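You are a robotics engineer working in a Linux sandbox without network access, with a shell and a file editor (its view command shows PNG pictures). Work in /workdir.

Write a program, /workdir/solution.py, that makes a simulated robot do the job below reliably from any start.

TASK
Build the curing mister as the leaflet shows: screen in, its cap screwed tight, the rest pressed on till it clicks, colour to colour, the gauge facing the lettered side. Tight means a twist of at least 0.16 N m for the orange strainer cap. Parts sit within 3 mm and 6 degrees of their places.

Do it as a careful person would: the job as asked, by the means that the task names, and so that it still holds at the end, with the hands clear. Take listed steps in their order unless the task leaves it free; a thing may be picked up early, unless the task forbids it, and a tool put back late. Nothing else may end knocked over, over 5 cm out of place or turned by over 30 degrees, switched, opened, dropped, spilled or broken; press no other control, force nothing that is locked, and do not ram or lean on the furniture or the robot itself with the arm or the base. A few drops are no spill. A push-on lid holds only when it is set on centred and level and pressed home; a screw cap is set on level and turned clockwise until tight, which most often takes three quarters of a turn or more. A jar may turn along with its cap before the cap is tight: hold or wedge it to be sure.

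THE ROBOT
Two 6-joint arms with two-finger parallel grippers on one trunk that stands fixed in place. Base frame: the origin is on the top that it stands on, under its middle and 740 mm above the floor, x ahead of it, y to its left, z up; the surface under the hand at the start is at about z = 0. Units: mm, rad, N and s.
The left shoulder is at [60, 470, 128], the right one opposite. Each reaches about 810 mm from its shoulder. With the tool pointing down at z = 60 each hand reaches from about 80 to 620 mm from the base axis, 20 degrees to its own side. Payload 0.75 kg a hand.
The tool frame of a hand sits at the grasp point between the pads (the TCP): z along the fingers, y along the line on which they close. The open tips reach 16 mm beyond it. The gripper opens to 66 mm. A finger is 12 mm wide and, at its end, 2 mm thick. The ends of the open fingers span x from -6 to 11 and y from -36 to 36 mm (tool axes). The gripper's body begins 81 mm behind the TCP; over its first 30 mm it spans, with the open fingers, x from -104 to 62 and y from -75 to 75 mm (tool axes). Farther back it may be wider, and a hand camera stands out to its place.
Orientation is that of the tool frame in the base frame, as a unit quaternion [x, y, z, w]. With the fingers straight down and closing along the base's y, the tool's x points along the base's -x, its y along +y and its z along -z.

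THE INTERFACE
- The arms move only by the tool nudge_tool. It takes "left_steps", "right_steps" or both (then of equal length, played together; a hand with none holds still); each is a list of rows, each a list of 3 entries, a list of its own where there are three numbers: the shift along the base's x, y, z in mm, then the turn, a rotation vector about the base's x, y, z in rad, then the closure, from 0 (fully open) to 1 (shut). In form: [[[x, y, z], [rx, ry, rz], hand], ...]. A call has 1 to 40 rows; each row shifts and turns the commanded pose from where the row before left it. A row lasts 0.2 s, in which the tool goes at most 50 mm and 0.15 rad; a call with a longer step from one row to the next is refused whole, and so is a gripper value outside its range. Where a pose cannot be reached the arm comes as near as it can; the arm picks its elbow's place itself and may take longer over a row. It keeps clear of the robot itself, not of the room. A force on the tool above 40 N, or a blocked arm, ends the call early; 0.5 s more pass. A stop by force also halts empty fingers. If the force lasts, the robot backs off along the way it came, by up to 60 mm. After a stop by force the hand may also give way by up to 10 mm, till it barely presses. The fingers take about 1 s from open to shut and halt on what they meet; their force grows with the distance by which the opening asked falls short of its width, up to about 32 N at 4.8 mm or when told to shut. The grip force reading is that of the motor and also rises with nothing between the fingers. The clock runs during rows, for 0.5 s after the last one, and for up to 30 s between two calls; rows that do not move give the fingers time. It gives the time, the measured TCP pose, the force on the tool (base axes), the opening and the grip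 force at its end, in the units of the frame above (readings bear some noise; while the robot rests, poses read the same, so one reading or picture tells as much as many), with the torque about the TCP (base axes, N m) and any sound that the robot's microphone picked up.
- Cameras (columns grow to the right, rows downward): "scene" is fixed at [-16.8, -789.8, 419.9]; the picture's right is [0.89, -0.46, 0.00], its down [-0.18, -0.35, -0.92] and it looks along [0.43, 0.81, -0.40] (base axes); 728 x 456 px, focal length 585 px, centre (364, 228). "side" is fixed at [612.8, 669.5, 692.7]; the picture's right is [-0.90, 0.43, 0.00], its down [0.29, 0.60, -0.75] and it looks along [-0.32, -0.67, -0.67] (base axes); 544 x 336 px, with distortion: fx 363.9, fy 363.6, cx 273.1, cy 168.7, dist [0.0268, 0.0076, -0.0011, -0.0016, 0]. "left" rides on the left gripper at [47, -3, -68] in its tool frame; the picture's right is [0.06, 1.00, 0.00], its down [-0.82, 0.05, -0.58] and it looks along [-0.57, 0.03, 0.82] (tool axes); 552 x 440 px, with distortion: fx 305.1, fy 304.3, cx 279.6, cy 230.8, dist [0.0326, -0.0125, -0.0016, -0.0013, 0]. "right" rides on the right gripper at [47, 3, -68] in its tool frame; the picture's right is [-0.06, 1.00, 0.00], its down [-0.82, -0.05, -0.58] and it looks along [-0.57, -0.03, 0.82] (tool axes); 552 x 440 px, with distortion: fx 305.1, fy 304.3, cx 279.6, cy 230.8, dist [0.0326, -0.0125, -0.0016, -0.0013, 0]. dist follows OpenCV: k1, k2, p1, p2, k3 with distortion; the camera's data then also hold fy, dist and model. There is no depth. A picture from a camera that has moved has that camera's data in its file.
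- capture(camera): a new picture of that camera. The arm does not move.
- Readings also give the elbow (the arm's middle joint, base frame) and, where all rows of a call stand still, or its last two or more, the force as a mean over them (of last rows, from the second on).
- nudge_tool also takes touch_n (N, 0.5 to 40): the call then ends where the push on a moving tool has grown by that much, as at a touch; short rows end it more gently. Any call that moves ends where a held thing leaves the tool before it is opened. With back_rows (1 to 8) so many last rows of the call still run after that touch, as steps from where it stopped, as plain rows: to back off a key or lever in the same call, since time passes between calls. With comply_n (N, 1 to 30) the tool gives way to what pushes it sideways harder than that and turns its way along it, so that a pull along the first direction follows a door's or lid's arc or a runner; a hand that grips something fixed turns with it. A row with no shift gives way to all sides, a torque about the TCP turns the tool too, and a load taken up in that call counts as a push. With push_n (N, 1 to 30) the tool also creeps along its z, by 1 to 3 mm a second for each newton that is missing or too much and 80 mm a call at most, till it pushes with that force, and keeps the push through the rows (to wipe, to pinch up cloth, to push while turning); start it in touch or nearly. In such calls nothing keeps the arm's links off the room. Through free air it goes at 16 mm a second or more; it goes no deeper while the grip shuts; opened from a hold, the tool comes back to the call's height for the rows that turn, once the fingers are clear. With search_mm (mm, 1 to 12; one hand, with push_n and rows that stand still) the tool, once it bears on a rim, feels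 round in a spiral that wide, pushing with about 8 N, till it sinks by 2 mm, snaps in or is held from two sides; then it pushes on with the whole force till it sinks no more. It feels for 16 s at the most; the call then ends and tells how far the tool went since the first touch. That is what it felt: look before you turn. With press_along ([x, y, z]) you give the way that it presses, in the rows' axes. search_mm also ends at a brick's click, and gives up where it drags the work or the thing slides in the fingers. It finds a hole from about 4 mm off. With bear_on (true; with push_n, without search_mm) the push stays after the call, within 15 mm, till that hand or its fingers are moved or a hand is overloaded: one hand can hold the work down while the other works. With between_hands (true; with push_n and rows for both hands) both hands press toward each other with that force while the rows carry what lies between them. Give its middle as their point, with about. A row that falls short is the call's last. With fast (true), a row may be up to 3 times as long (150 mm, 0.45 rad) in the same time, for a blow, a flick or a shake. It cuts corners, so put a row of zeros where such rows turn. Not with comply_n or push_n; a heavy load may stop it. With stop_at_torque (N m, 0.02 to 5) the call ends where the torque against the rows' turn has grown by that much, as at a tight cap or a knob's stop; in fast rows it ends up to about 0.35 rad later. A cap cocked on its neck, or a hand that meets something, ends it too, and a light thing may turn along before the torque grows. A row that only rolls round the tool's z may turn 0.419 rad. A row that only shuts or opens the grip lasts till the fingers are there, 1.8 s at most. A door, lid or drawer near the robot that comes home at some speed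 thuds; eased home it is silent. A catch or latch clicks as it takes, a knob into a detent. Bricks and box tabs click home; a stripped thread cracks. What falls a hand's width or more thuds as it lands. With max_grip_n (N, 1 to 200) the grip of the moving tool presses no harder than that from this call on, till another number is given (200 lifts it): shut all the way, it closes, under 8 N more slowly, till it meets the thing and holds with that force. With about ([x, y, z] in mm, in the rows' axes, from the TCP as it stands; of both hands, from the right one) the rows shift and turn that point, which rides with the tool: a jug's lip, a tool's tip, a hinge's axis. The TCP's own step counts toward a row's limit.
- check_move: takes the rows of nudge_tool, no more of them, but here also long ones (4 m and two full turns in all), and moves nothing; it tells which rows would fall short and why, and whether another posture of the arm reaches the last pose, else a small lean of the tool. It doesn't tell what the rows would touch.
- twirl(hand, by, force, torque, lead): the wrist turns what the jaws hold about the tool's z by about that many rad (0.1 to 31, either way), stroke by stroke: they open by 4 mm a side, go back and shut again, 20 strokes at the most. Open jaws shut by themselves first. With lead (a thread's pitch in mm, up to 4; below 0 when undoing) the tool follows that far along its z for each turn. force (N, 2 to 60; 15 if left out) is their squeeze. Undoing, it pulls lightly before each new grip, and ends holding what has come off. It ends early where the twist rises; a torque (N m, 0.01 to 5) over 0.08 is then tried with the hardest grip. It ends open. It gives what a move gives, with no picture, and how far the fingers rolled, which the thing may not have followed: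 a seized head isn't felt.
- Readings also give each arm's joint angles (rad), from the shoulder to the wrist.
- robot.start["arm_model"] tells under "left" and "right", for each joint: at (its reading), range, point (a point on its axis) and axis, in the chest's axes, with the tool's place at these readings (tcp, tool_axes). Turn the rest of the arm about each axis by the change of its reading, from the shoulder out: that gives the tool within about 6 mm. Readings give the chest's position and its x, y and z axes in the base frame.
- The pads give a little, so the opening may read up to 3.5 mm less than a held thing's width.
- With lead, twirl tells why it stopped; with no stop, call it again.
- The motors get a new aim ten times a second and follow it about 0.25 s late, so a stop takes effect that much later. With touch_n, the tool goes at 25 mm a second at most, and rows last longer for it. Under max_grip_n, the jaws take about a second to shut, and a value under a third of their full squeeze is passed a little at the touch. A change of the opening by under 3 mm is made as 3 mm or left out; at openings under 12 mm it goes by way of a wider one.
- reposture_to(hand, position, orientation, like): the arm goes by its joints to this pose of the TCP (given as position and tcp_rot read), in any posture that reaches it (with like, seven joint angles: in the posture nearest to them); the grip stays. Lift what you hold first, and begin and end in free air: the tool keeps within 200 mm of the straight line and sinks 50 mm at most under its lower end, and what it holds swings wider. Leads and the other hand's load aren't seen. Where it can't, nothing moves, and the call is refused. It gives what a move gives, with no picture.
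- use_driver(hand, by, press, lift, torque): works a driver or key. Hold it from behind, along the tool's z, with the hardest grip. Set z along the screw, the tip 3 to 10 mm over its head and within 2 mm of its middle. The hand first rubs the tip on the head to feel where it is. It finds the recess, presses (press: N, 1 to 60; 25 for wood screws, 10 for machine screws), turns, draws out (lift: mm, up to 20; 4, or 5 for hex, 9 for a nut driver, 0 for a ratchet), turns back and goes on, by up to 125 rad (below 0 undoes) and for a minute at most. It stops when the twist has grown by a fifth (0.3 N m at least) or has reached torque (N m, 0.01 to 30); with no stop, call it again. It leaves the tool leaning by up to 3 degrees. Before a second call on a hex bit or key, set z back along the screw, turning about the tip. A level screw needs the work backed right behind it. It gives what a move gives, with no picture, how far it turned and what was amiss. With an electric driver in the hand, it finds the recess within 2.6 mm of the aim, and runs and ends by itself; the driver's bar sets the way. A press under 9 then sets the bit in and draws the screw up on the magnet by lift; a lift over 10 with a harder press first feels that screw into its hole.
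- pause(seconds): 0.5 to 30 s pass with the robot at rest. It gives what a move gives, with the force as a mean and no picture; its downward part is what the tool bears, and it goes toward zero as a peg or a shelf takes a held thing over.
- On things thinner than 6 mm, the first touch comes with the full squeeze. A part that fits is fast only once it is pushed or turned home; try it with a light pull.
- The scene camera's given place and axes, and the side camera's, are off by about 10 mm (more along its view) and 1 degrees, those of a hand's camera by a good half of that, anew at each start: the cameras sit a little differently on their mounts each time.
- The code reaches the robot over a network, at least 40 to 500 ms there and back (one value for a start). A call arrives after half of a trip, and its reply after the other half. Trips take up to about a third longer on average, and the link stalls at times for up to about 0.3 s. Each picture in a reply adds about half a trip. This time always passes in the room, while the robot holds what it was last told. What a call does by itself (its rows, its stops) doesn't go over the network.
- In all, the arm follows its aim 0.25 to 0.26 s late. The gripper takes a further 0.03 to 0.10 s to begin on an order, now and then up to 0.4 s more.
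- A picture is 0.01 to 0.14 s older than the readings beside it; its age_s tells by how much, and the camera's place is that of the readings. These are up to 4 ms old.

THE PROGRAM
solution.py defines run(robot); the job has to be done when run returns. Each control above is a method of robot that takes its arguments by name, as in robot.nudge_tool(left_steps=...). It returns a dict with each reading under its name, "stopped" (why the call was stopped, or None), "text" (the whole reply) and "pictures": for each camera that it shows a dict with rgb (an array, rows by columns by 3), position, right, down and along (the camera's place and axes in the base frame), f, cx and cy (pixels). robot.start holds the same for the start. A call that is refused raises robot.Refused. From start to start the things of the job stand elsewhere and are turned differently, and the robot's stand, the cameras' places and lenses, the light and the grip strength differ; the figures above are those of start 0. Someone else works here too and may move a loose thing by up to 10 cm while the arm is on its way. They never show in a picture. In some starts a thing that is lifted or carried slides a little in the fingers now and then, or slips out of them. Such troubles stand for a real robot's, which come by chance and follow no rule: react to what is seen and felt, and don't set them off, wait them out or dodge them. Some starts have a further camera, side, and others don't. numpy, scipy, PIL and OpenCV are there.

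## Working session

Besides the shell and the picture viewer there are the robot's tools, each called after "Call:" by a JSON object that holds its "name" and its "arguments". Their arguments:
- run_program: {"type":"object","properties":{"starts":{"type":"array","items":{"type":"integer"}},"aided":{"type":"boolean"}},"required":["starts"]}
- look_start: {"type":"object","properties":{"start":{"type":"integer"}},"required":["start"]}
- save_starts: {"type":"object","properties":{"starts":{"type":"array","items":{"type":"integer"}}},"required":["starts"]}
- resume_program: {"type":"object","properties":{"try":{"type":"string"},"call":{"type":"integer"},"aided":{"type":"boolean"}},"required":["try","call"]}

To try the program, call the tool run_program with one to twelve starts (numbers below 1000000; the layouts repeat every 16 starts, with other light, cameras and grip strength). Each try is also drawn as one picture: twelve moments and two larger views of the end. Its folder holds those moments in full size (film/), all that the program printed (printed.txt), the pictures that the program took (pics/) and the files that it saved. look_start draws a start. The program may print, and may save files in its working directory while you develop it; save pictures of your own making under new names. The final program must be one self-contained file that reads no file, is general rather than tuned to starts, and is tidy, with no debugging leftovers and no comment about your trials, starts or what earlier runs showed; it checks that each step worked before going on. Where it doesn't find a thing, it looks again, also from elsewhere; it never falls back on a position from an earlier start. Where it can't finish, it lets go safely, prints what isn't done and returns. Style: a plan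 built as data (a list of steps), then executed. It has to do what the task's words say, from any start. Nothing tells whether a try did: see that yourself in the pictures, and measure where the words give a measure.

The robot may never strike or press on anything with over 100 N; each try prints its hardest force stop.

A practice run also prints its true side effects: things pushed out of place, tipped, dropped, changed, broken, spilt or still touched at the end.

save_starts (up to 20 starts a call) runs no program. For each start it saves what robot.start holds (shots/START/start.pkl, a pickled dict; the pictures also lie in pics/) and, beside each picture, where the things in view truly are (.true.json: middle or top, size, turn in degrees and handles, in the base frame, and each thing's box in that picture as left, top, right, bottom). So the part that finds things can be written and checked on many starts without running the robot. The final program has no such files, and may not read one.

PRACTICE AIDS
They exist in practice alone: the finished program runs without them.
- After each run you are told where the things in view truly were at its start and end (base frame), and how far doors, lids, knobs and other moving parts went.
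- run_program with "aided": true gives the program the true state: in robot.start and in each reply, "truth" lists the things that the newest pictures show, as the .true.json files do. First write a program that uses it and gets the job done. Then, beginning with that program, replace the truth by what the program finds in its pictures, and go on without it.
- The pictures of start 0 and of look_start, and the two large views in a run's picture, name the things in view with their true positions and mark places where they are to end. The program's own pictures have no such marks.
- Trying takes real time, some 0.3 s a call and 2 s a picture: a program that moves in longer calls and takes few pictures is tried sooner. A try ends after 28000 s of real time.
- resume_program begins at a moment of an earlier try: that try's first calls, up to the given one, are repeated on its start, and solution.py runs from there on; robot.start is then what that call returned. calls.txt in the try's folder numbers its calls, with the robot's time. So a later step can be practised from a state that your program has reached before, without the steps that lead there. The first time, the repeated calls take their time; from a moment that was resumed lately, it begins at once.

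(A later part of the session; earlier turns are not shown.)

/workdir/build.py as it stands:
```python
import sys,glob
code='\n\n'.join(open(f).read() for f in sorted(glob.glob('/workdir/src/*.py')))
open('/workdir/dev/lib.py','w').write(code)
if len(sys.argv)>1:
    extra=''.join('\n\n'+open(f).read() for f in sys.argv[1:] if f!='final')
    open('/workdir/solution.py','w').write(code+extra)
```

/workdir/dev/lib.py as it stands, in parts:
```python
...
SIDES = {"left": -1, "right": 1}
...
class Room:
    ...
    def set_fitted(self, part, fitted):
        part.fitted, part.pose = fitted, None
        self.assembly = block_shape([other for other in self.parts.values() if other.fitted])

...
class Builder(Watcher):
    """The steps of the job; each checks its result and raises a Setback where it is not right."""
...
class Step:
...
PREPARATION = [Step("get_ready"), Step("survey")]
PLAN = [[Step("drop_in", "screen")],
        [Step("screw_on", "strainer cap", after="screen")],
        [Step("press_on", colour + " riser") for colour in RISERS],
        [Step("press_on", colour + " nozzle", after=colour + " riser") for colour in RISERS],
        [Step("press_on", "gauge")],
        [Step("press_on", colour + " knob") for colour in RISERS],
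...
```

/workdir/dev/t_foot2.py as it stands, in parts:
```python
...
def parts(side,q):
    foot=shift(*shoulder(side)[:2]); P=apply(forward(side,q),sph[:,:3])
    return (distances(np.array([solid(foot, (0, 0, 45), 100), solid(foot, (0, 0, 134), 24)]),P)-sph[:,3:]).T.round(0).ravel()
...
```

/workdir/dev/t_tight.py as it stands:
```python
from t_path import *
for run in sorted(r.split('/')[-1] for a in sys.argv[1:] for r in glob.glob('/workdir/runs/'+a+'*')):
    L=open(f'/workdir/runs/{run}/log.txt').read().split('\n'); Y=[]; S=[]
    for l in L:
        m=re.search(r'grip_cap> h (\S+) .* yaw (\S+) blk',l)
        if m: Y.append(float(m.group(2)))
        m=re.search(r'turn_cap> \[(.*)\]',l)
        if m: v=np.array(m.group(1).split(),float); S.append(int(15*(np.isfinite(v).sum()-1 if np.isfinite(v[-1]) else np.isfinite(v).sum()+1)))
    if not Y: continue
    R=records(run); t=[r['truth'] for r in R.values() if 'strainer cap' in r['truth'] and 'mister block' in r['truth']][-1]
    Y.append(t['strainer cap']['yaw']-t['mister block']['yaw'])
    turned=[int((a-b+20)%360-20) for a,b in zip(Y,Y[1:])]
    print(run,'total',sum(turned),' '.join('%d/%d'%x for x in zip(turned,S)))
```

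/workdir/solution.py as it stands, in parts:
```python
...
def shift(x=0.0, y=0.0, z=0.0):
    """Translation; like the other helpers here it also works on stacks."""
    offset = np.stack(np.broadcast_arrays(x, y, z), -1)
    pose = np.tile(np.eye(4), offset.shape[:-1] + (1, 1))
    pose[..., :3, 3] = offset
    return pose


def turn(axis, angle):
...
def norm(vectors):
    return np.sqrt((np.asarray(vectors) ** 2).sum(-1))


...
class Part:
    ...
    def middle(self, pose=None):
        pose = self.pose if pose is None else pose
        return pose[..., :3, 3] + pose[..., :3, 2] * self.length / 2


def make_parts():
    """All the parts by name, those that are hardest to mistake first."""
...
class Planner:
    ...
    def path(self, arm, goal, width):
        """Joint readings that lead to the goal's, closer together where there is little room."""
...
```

```bash
cd /workdir; cat > /tmp/ends034.py <<'E'
import numpy as np,sys
sys.path.insert(0,'/workdir')
import solution as S
names=['screen','red riser','red nozzle','red knob','yellow riser','yellow nozzle','yellow knob','green riser','green nozzle','green knob','gauge','hose tail','drain cap','strainer cap']
E={
126:((350,85,98),(335,66,97),97,[(326,-52,58),(303,77,79),(303,77,123),(364,84,54),(297,129,92),(296,129,148),(357,137,54),(290,182,104),(290,182,172),(350,190,54),(311,17,70),(372,20,63),(385,-47,50),(325,-51,66)]),
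127:((324,-35,178),(322,-33,178),178,[(436,-62,58),(306,-63,79),(306,-63,122),(308,-2,54),(253,-61,92),(253,-61,147),(255,0,54),(200,-59,104),(200,-59,172),(202,2,54),(366,-65,70),(373,-4,63),(441,-1,50),(436,-61,66)]),
128:((371,174,-179),(361,171,-176),-176,[(478,155,58),(348,140,79),(348,140,122),(343,201,54),(295,136,92),(295,135,148),(291,197,54),(242,132,104),(242,132,172),(238,193,54),(408,144,70),(408,206,63),(476,216,50),(477,156,66)]),
129:((356,97,-70),(341,86,-74),-74,[(333,203,58),(374,80,79),(374,80,122),(315,63,54),(388,29,92),(388,28,148),(330,12,54),(403,-22,104),(403,-22,172),(344,-39,54),(358,137,70),(298,126,63),(275,190,50),(333,203,66)]),
130:((371,68,-179),(368,65,-176),180,[(485,49,58),(355,34,79),(355,34,122),(351,95,54),(302,30,92),(302,31,148),(298,91,54),(249,26,104),(249,27,172),(245,87,54),(415,38,70),(415,99,63),(483,109,50),(484,49,66)]),
131:((323,78,-172),(315,75,-168),-167,[(433,75,58),(306,42,79),(307,42,123),(294,102,54),(255,31,92),(255,31,147),(242,91,54),(203,21,104),(203,21,172),(190,80,54),(365,54,70),(358,115,63),(423,134,50),(433,74,66)]),
132:((376,28,89),(374,30,90),92,[(350,-84,58),(344,45,79),(344,45,122),(405,46,54),(344,98,92),(344,98,147),(405,99,54),(344,151,104),(344,151,172),(405,152,54),(344,-15,70),(405,-19,63),(410,-87,50),(350,-85,66)]),
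133:((375,56,50),(362,42,49),52,[(268,-29,58),(349,73,79),(349,73,122),(395,33,54),(384,113,92),(384,113,147),(430,73,54),(419,153,104),(419,153,172),(465,113,54),(310,28,70),(352,-16,63),(311,-70,50),(268,-29,66)]),
134:((323,22,-163),(320,26,-160),-161,[(437,42,58),(316,-7,79),(316,-7,122),(296,50,54),(266,-25,92),(266,-25,147),(246,32,54),(217,-43,104),(217,-43,172),(196,14,54),(373,13,70),(357,72,63),(419,100,50),(437,42,66)]),
135:((342,100,-16),(338,92,-19),-20,[(237,152,58),(362,115,79),(362,115,122),(342,58,54),(412,98,92),(412,98,148),(392,40,54),(462,81,104),(462,81,172),(442,23,54),(305,135,70),(280,79,63),(214,96,50),(237,152,66)]),
136:((335,80,-58),(333,74,-62),-62,[(300,186,58),(367,75,79),(367,75,122),(313,46,54),(392,28,92),(392,28,147),(338,-1,54),(416,-19,104),(416,-19,173),(363,-48,54),(339,128,70),(282,103,63),(246,161,50),(300,187,66)]),
137:((401,55,79),(385,41,78),79,[(338,-66,58),(358,62,79),(358,62,122),(418,50,54),(369,114,92),(369,114,148),(429,101,54),(380,166,104),(380,166,173),(440,153,54),(346,3,70),(405,-14,63),(396,-82,50),(337,-66,66)])}
P=S.make_parts()
for k,(b0,b,g,L) in E.items():
    B=S.shift(b[0],b[1],S.BLOCK_TOP)@S.turn(2,b[2]*S.DEG)
    d={n:np.array(p)-P[n].middle(B@S.shift(*P[n].seat)) for n,p in zip(names,L) if p}
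    w=max(d,key=lambda n:np.linalg.norm(d[n]))
    print(k,'worst',w,d[w].round(1),'%.1f'%np.linalg.norm(d[w]),'gauge',(g-b[2]+180)%360-180,'block moved %.0f mm %d deg'%(np.hypot(b[0]-b0[0],b[1]-b0[1]),b[2]-b0[2]))
E
python3 /tmp/ends034.py; wc -c runs/034*/printed.txt | tail -1; python3 - <<'E'
import glob,re
for d in sorted(glob.glob('/workdir/runs/034_start1*')):
    calls=[l.split() for l in open(d+'/calls.txt')]
    s=''.join({'nudge_tool':'n','capture':'C','reposture_to':'R'}.get(c[3],'?') for c in calls)
    print(d[-3:],re.sub(r'n{2,}',lambda m:str(len(m.group())),s[130:440]))
E
python3 tools/shut.py 034
```

```text
126 worst green knob [-1.1  1.1  0.5] 1.7 gauge 0 block moved 24 mm -1 deg
127 worst screen [-1.1 -1.   0. ] 1.5 gauge 0 block moved 3 mm 0 deg
128 worst yellow nozzle [-1.3 -1.4  1. ] 2.1 gauge 0 block moved 10 mm 3 deg
129 worst yellow nozzle [-0.3 -1.9  1. ] 2.1 gauge 0 block moved 19 mm -4 deg
130 worst hose tail [-1.7 -0.5  0. ] 1.8 gauge -4 block moved 4 mm 3 deg
131 worst gauge [-1.2 -1.2  0. ] 1.7 gauge 1 block moved 9 mm 4 deg
132 worst red knob [0.  2.  0.5] 2.1 gauge 2 block moved 3 mm 1 deg
133 worst drain cap [-0.1  1.4  0. ] 1.4 gauge 3 block moved 19 mm -1 deg
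134 worst yellow riser [-1.3  0.1  0.5] 1.4 gauge -1 block moved 5 mm 3 deg
135 worst yellow nozzle [ 0.9 -0.6  1. ] 1.4 gauge -1 block moved 9 mm -3 deg
136 worst green knob [ 1.  -1.5  0.5] 1.9 gauge 0 block moved 6 mm -4 deg
137 worst red knob [-0.2  1.8  0.5] 1.8 gauge 1 block moved 21 mm -1 deg
0 total
126 CRnC4C9RnR3C20R2C22R2C19R2C18R2C22R2C20R2C8R2CRnCR2C10R2CRnCR2C10R2CRnCRnCRnCR2C6CRnCnC11C12CR2CRnCR3C4CRnCnC14
127 2C6RnR2C17R2C20R2C17R2C21R2C19R2C18R2C17R2CRnCR2C9R2CRnCR2C11R2CRnCRnCRnCR2C5CR2CnC7CR2CRnCR2C5CRnCnC6CR2CRnCR3C5CR2CnC8CR
128 2CRnC2C10R2C22R2C19R2C22R2C18R2C18RnC20R2C9R2CRnCR2C9R2CRnCR2C8R2CRnCRnRnCRnCR2C5CRnCnC9CR2CRnCR2C8CR2CnC9CR2CRnCR2C4CRnCnC
129 CRnC7CR3C4CR2C2C7R2C21R2C18R2C22R2C22R2C22R2C18R2CRnCR3C7R2CRnCR2C11R2CRnCRnRnCRnCR2C5CRnCnC15CR2CRnCR2C5CRnCnC14CR2
130 RnCRnCRnCRnCRnRnCRnCR3C4CR2CnC4C4CR2CRnCR2C4CRnC2C11R2C14R2C16R2C16R2C18R2C16R2C15R2C16R2C18R2C14R2C9R2CRnCR2C10R2CRnCR2C7
131 C4CRnC2C8R2C20RnC22R2C22R2C19RnC20R2C19R2C11R2CRnCR2C10R2CRnCR2C13R2CRnCRnRnCRnCR2C5CR2CnC15CR2CRnCR2C8CR2CnC13
132 CRnC2C11RnR2C18R2C18R2C22R2C19R2C21R2C20R2CRnCR3C10R2CRnCR2C9R2CRnCRnCRnCR2C5CRnCnC13CR2CRnCR2C7CRnCnC7C14CR2CRnCR2C4CR
133 2CRnCR3C5CR2C2C10R2R3C19R2C22R2C18R2C20R2C22R2C21R2CR2CR4C12R2CRnCR2C8R2CRnCRnCRnCR3C7CRnCnC7C16CR2CRnCR2C4CRnCnC4
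134 2CR2CR2CR2C5CRnC2C7R2C18RnC16R2C16R2C15R2C14R2C14R2C15R2C16R2C17R2CR2CR2C10R2CR2CR2C11R2CR2CRnR2CR2CR2C6CR2CnC4C7CR2CRnC
135 nCR2C2C7R2C19R2C19R2C19R2C22R2C19R2C18R2C14R2CRnCR2C11R2CRnCR2C14R2CRnCRnRnCRnCR3C5CRnCnC14C2R8CR2CRnCR3C6CRnCnC7
136 9C4C4CR2CR2CR2C4CRnC2C8R2C22R2C21R2C22RnC19R2C19R2C22R2C9R2CR2CR2C12R2CR2CR2C13R2CRnCRnR2CR2CR3C6CRnCnC12C2
137 nCR2CR2CR2C4CRnC6CR2C5CRnCnC7RnR2C19R2C22R2C18R2C19R2C18R2C20R2CR2CR3C9R2CR2CR2C12R2CR2CR2CR2CR3C4CR2CnC9C19CR2C2RnC
```

View /workdir/view/m.png

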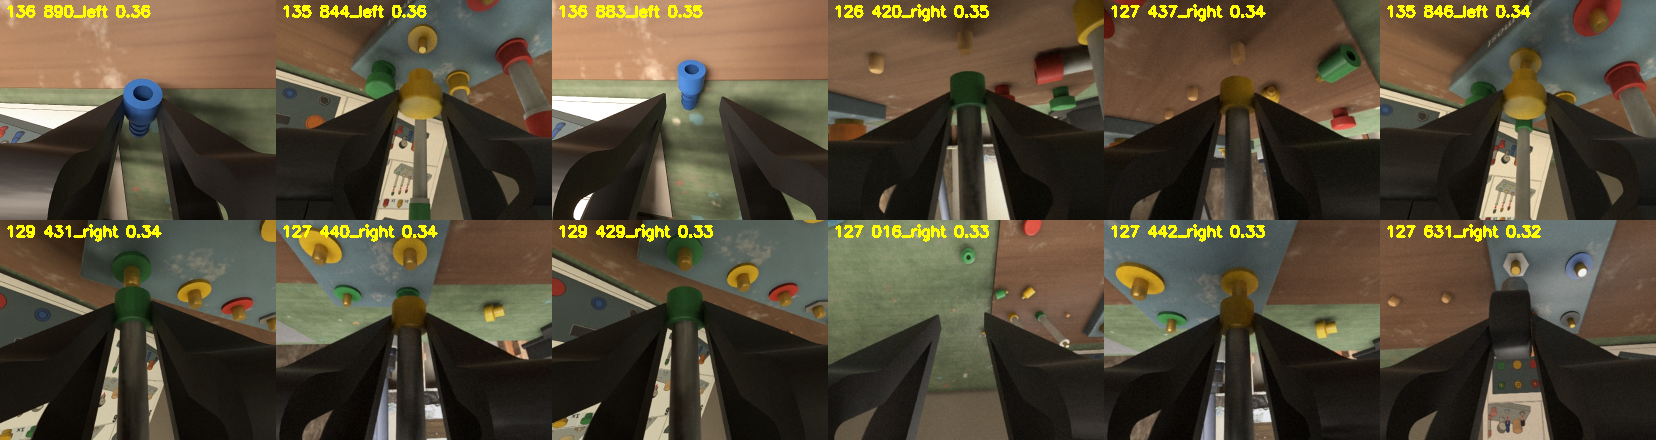

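```bash
cd /workdir; cat > dev/probe.py <<'E'
def choose(spy):
    def mark(s):
        for n in ('screen','strainer cap'): s.room.set_fitted(s.room.parts[n],True)
    Builder.mark=mark
    PREPARATION.insert(1,Step('mark'))
    PLAN[:]=[[Step('tighten','strainer cap')]]
E
python3 - <<'E'
import re
for k in (129,133):
    calls=[l.split() for l in open('/workdir/runs/034_start%d/calls.txt'%k)]
    s=''.join({'nudge_tool':'n','capture':'C','reposture_to':'R'}.get(c[3],'?') for c in calls)
    fb='Rn+CRn+C'
    m=re.search(r'(Rn+Cn{7,}'+fb+'){3}',s); print(k,m.start(),m.end(),calls[m.end()-1])
E
python3 build.py dev/spy.py dev/probe.py; cd /tmp && python3 -c "import sys; sys.path.insert(0,'/workdir'); import solution; print('ok')"
```

```text
129 291 361 ['361', '621.2', 's', 'capture']
133 289 366 ['366', '694.3', 's', 'capture']
ok
```

Call:
{"name": "resume_program", "arguments": {"try": "034_start129", "call": 361, "aided": true}}

```text
start 129: the program crashed; ended at 621 s after 0 calls; force stops 0; side effects: none; picture: runs/035_start129/film.png
truly, at the start (base frame, mm): mister block middle [356.0, 97.0, 36.0], turned -70.0 degrees; strainer screen middle [337.0, 467.0, 33.0], turned 178.0 degrees; red riser middle [493.0, -343.0, 22.0], turned 110.0 degrees; red nozzle middle [455.0, -349.0, 22.0], turned -59.0 degrees; red tap knob middle [285.0, -330.0, 26.0], turned -173.0 degrees; yellow riser middle [413.0, -315.0, 64.0], turned -90.0 degrees; yellow nozzle middle [498.0, -244.0, 22.0], turned -124.0 degrees; yellow tap knob middle [159.0, -207.0, 14.0], turned -153.0 degrees; green riser middle [413.0, -245.0, 76.0], turned -90.0 degrees; green nozzle middle [450.0, -190.0, 22.0], turned -145.0 degrees; green tap knob middle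 [311.0, -388.0, 14.0], turned -170.0 degrees; pressure gauge middle [483.0, 290.0, 22.0], turned -30.0 degrees; blue hose tail middle [497.0, 350.0, 22.0], turned 132.0 degrees; black drain cap middle [237.0, 326.0, 22.0], turned 109.0 degrees; orange strainer cap middle [137.0, 337.0, 21.0], turned -86.0 degrees; mister ware board middle [353.0, 50.0, 12.0], turned -90.0 degrees
truly, at the end (base frame, mm): mister block middle [354.0, 99.0, 36.0], turned -70.0 degrees; strainer screen middle [337.0, 214.0, 58.0], turned 76.0 degrees; red riser middle [491.0, -344.0, 22.0], turned -171.0 degrees; red nozzle middle [454.0, -350.0, 21.0], turned -131.0 degrees; red tap knob middle [285.0, -330.0, 26.0], turned -172.0 degrees; yellow riser middle [413.0, -315.0, 64.0], turned -90.0 degrees; yellow nozzle middle [496.0, -246.0, 22.0], turned -128.0 degrees; yellow tap knob middle [159.0, -207.0, 14.0], turned -153.0 degrees; green riser middle [413.0, -245.0, 76.0], turned -90.0 degrees; green nozzle middle [449.0, -191.0, 22.0], turned -148.0 degrees; green tap knob middle [311.0, -388.0, 14.0], turned -170.0 degrees; pressure gauge middle [483.0, 290.0, 22.0], turned -30.0 degrees; blue hose tail middle [495.0, 349.0, 22.0], turned -173.0 degrees; black drain cap middle [237.0, 326.0, 22.0], turned 109.0 degrees; orange strainer cap middle [337.0, 215.0, 66.0], turned -94.0 degrees; mister ware board middle [353.0, 50.0, 12.0], turned -90.0 degrees
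Traceback (most recent call last):
  File "solution.py", line 2563, in run
    try: real_run(spy)
         ~~~~~~~~^^^^^
  File "solution.py", line 2443, in run
    builder, troubles = Builder(robot), {}
                        ~~~~~~~^^^^^^^
  File "solution.py", line 2557, in ini
    def ini(s,r): G.b=s; init(s,r)
                         ~~~~^^^^^
  File "solution.py", line 1779, in __init__
    self.arms = [Arm(robot, hand, self.calibration) for hand in SIDES]
                 ~~~^^^^^^^^^^^^^^^^^^^^^^^^^^^^^^^
  File "solution.py", line 1296, in __init__
    self.mount = self.given_mount = inv(self.reading) @ View(robot.start["pictures"][hand]).reported
                                                             ~~~~~~~~~~~~~~~~~~~~~~~^^^^^^
KeyError: 'right'
```

```bash
cd /workdir; cat >> dev/probe.py <<'E'
    start=dict(spy.pause(seconds=0.5))
    start['pictures']={h:spy.capture(camera=h)['pictures'][h] for h in SIDES}
    spy.start=start
E
python3 build.py dev/spy.py dev/probe.py; cd /tmp && python3 -c "import sys; sys.path.insert(0,'/workdir'); import solution; print('ok')"
```

```text
ok
```

Call:
{"name": "resume_program", "arguments": {"try": "034_start129", "call": 361, "aided": true}}

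```text
start 129: the program ran to its end; ended at 871 s after 156 calls; force stops 0; side effects: none; picture: runs/036_start129/film.png
truly, at the start (base frame, mm): mister block middle [356.0, 97.0, 36.0], turned -70.0 degrees; strainer screen middle [337.0, 467.0, 33.0], turned 178.0 degrees; red riser middle [493.0, -343.0, 22.0], turned 110.0 degrees; red nozzle middle [455.0, -349.0, 22.0], turned -59.0 degrees; red tap knob middle [285.0, -330.0, 26.0], turned -173.0 degrees; yellow riser middle [413.0, -315.0, 64.0], turned -90.0 degrees; yellow nozzle middle [498.0, -244.0, 22.0], turned -124.0 degrees; yellow tap knob middle [159.0, -207.0, 14.0], turned -153.0 degrees; green riser middle [413.0, -245.0, 76.0], turned -90.0 degrees; green nozzle middle [450.0, -190.0, 22.0], turned -145.0 degrees; green tap knob middle [311.0, -388.0, 14.0], turned -170.0 degrees; pressure gauge middle [483.0, 290.0, 22.0], turned -30.0 degrees; blue hose tail middle [497.0, 350.0, 22.0], turned 132.0 degrees; black drain cap middle [237.0, 326.0, 22.0], turned 109.0 degrees; orange strainer cap middle [137.0, 337.0, 21.0], turned -86.0 degrees; mister ware board middle [353.0, 50.0, 12.0], turned -90.0 degrees
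truly, at the end (base frame, mm): mister block middle [349.0, 101.0, 36.0], turned -69.0 degrees; red riser middle [491.0, -344.0, 22.0], turned -171.0 degrees; red nozzle middle [454.0, -350.0, 21.0], turned -131.0 degrees; red tap knob middle [285.0, -330.0, 26.0], turned -172.0 degrees; yellow riser middle [413.0, -315.0, 64.0], turned -90.0 degrees; yellow nozzle middle [496.0, -246.0, 22.0], turned -128.0 degrees; yellow tap knob middle [159.0, -207.0, 14.0], turned -153.0 degrees; green riser middle [413.0, -245.0, 76.0], turned -90.0 degrees; green nozzle middle [449.0, -191.0, 22.0], turned -148.0 degrees; green tap knob middle [311.0, -388.0, 14.0], turned -170.0 degrees; pressure gauge middle [483.0, 290.0, 22.0], turned -30.0 degrees; blue hose tail middle [495.0, 349.0, 22.0], turned -173.0 degrees; black drain cap middle [237.0, 326.0, 22.0], turned 109.0 degrees; orange strainer cap middle [331.0, 217.0, 66.0], turned -97.0 degrees; yellow cloth middle [119.0, 672.0, 21.0], its own corners [[70.0, 698.0, 1.0], [133.0, 585.0, 3.0], [111.0, 724.0, 53.0], [172.0, 772.0, 1.0]], 18% lying open; teal t-shirt middle [126.0, -716.0, 46.0], its own corners (two of the hem, then the upper outer ends) [[225.0, -759.0, 2.0], [193.0, -740.0, 2.0], [223.0, -676.0, 31.0], [222.0, -690.0, 4.0]], the middle of its top edge [68.0, -695.0, 79.0], 12% lying open
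```

```bash
cd /workdir; grep -n "grip_cap>\|turn_cap>\|SETBACK\|stopped" runs/036_start129/log.txt | cut -c1-190; python3 build.py final; md5sum solution.py /tmp/final_033.py; cmp solution.py runs/034_start137/solution.py && echo "same as the file that ran"; cd /tmp && python3 -c "import sys; sys.path.insert(0,'/workdir'); import solution; print('ok')"; cd /workdir/dev; python3 t_tight.py 032 | cut -c1-150
```

```text
23:  90   764   21  grip_cap> h -0.7 w 41.3 TRUE off [-1. -1.  0.] tilt 0 yaw -24 blk [354.0, 99.0] -70.0
24:  95   772   21  turn_cap> [15. 48. 26. nan nan nan nan nan nan nan nan nan nan] w 38.2
32: 115   798   23  grip_cap> h -0.2 w 41.0 TRUE off [ 0. -1.  0.] tilt 0 yaw -28 blk [347.0, 101.0] -68.0
33: 120   808   23  turn_cap> [19. 34. 16. nan nan nan nan nan nan nan nan nan nan] w 37.7
41: 138   838   24  grip_cap> h -0.2 w 41.0 TRUE off [ 0. -0.  0.] tilt 0 yaw -28 blk [355.0, 99.0] -71.0
42: 143   847   25  turn_cap> [28. 38. 31. nan nan nan nan nan nan nan nan nan nan] w 38.5
f3c87eb192c0674310c10fb20c15ba66  solution.py
f3c87eb192c0674310c10fb20c15ba66  /tmp/final_033.py
same as the file that ran
ok
032_start102 total 1093 135/135 135/135 136/135 135/135 135/135 135/135 134/135 133/135 12/15 3/60 0/30
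032_start103 total 1083 178/180 172/180 179/180 181/180 179/180 179/180 11/45 4/15 0/30
032_start104 total 1081 180/180 179/180 179/180 180/180 179/180 167/180 16/15 0/45 1/15
032_start105 total 1080 183/180 180/180 180/180 180/180 180/180 176/165 0/15 1/15
032_start106 total 1081 180/180 180/180 180/180 180/180 180/180 178/165 3/60 0/15
032_start107 total 1080 103/105 105/105 105/105 104/105 106/105 105/105 104/105 104/105 104/105 105/105 35/30 0/15 0/15
032_start108 total 1093 180/180 181/180 184/180 180/180 181/180 178/165 10/15 -1/15
032_start109 total 1080 174/180 179/180 180/180 179/180 181/180 178/165 7/15 2/15
032_start110 total 1085 182/180 182/180 185/180 179/180 181/180 176/165 1/15 -1/15
032_start111 total 1111 162/165 166/165 159/165 164/165 164/165 164/165 132/120 1/30 -1/15
032_start112 total 1079 181/180 180/180 180/180 182/180 179/180 163/150 14/15 0/15
032_start113 total 1079 174/180 179/180 179/180 181/180 180/180 178/165 7/15 1/15
```

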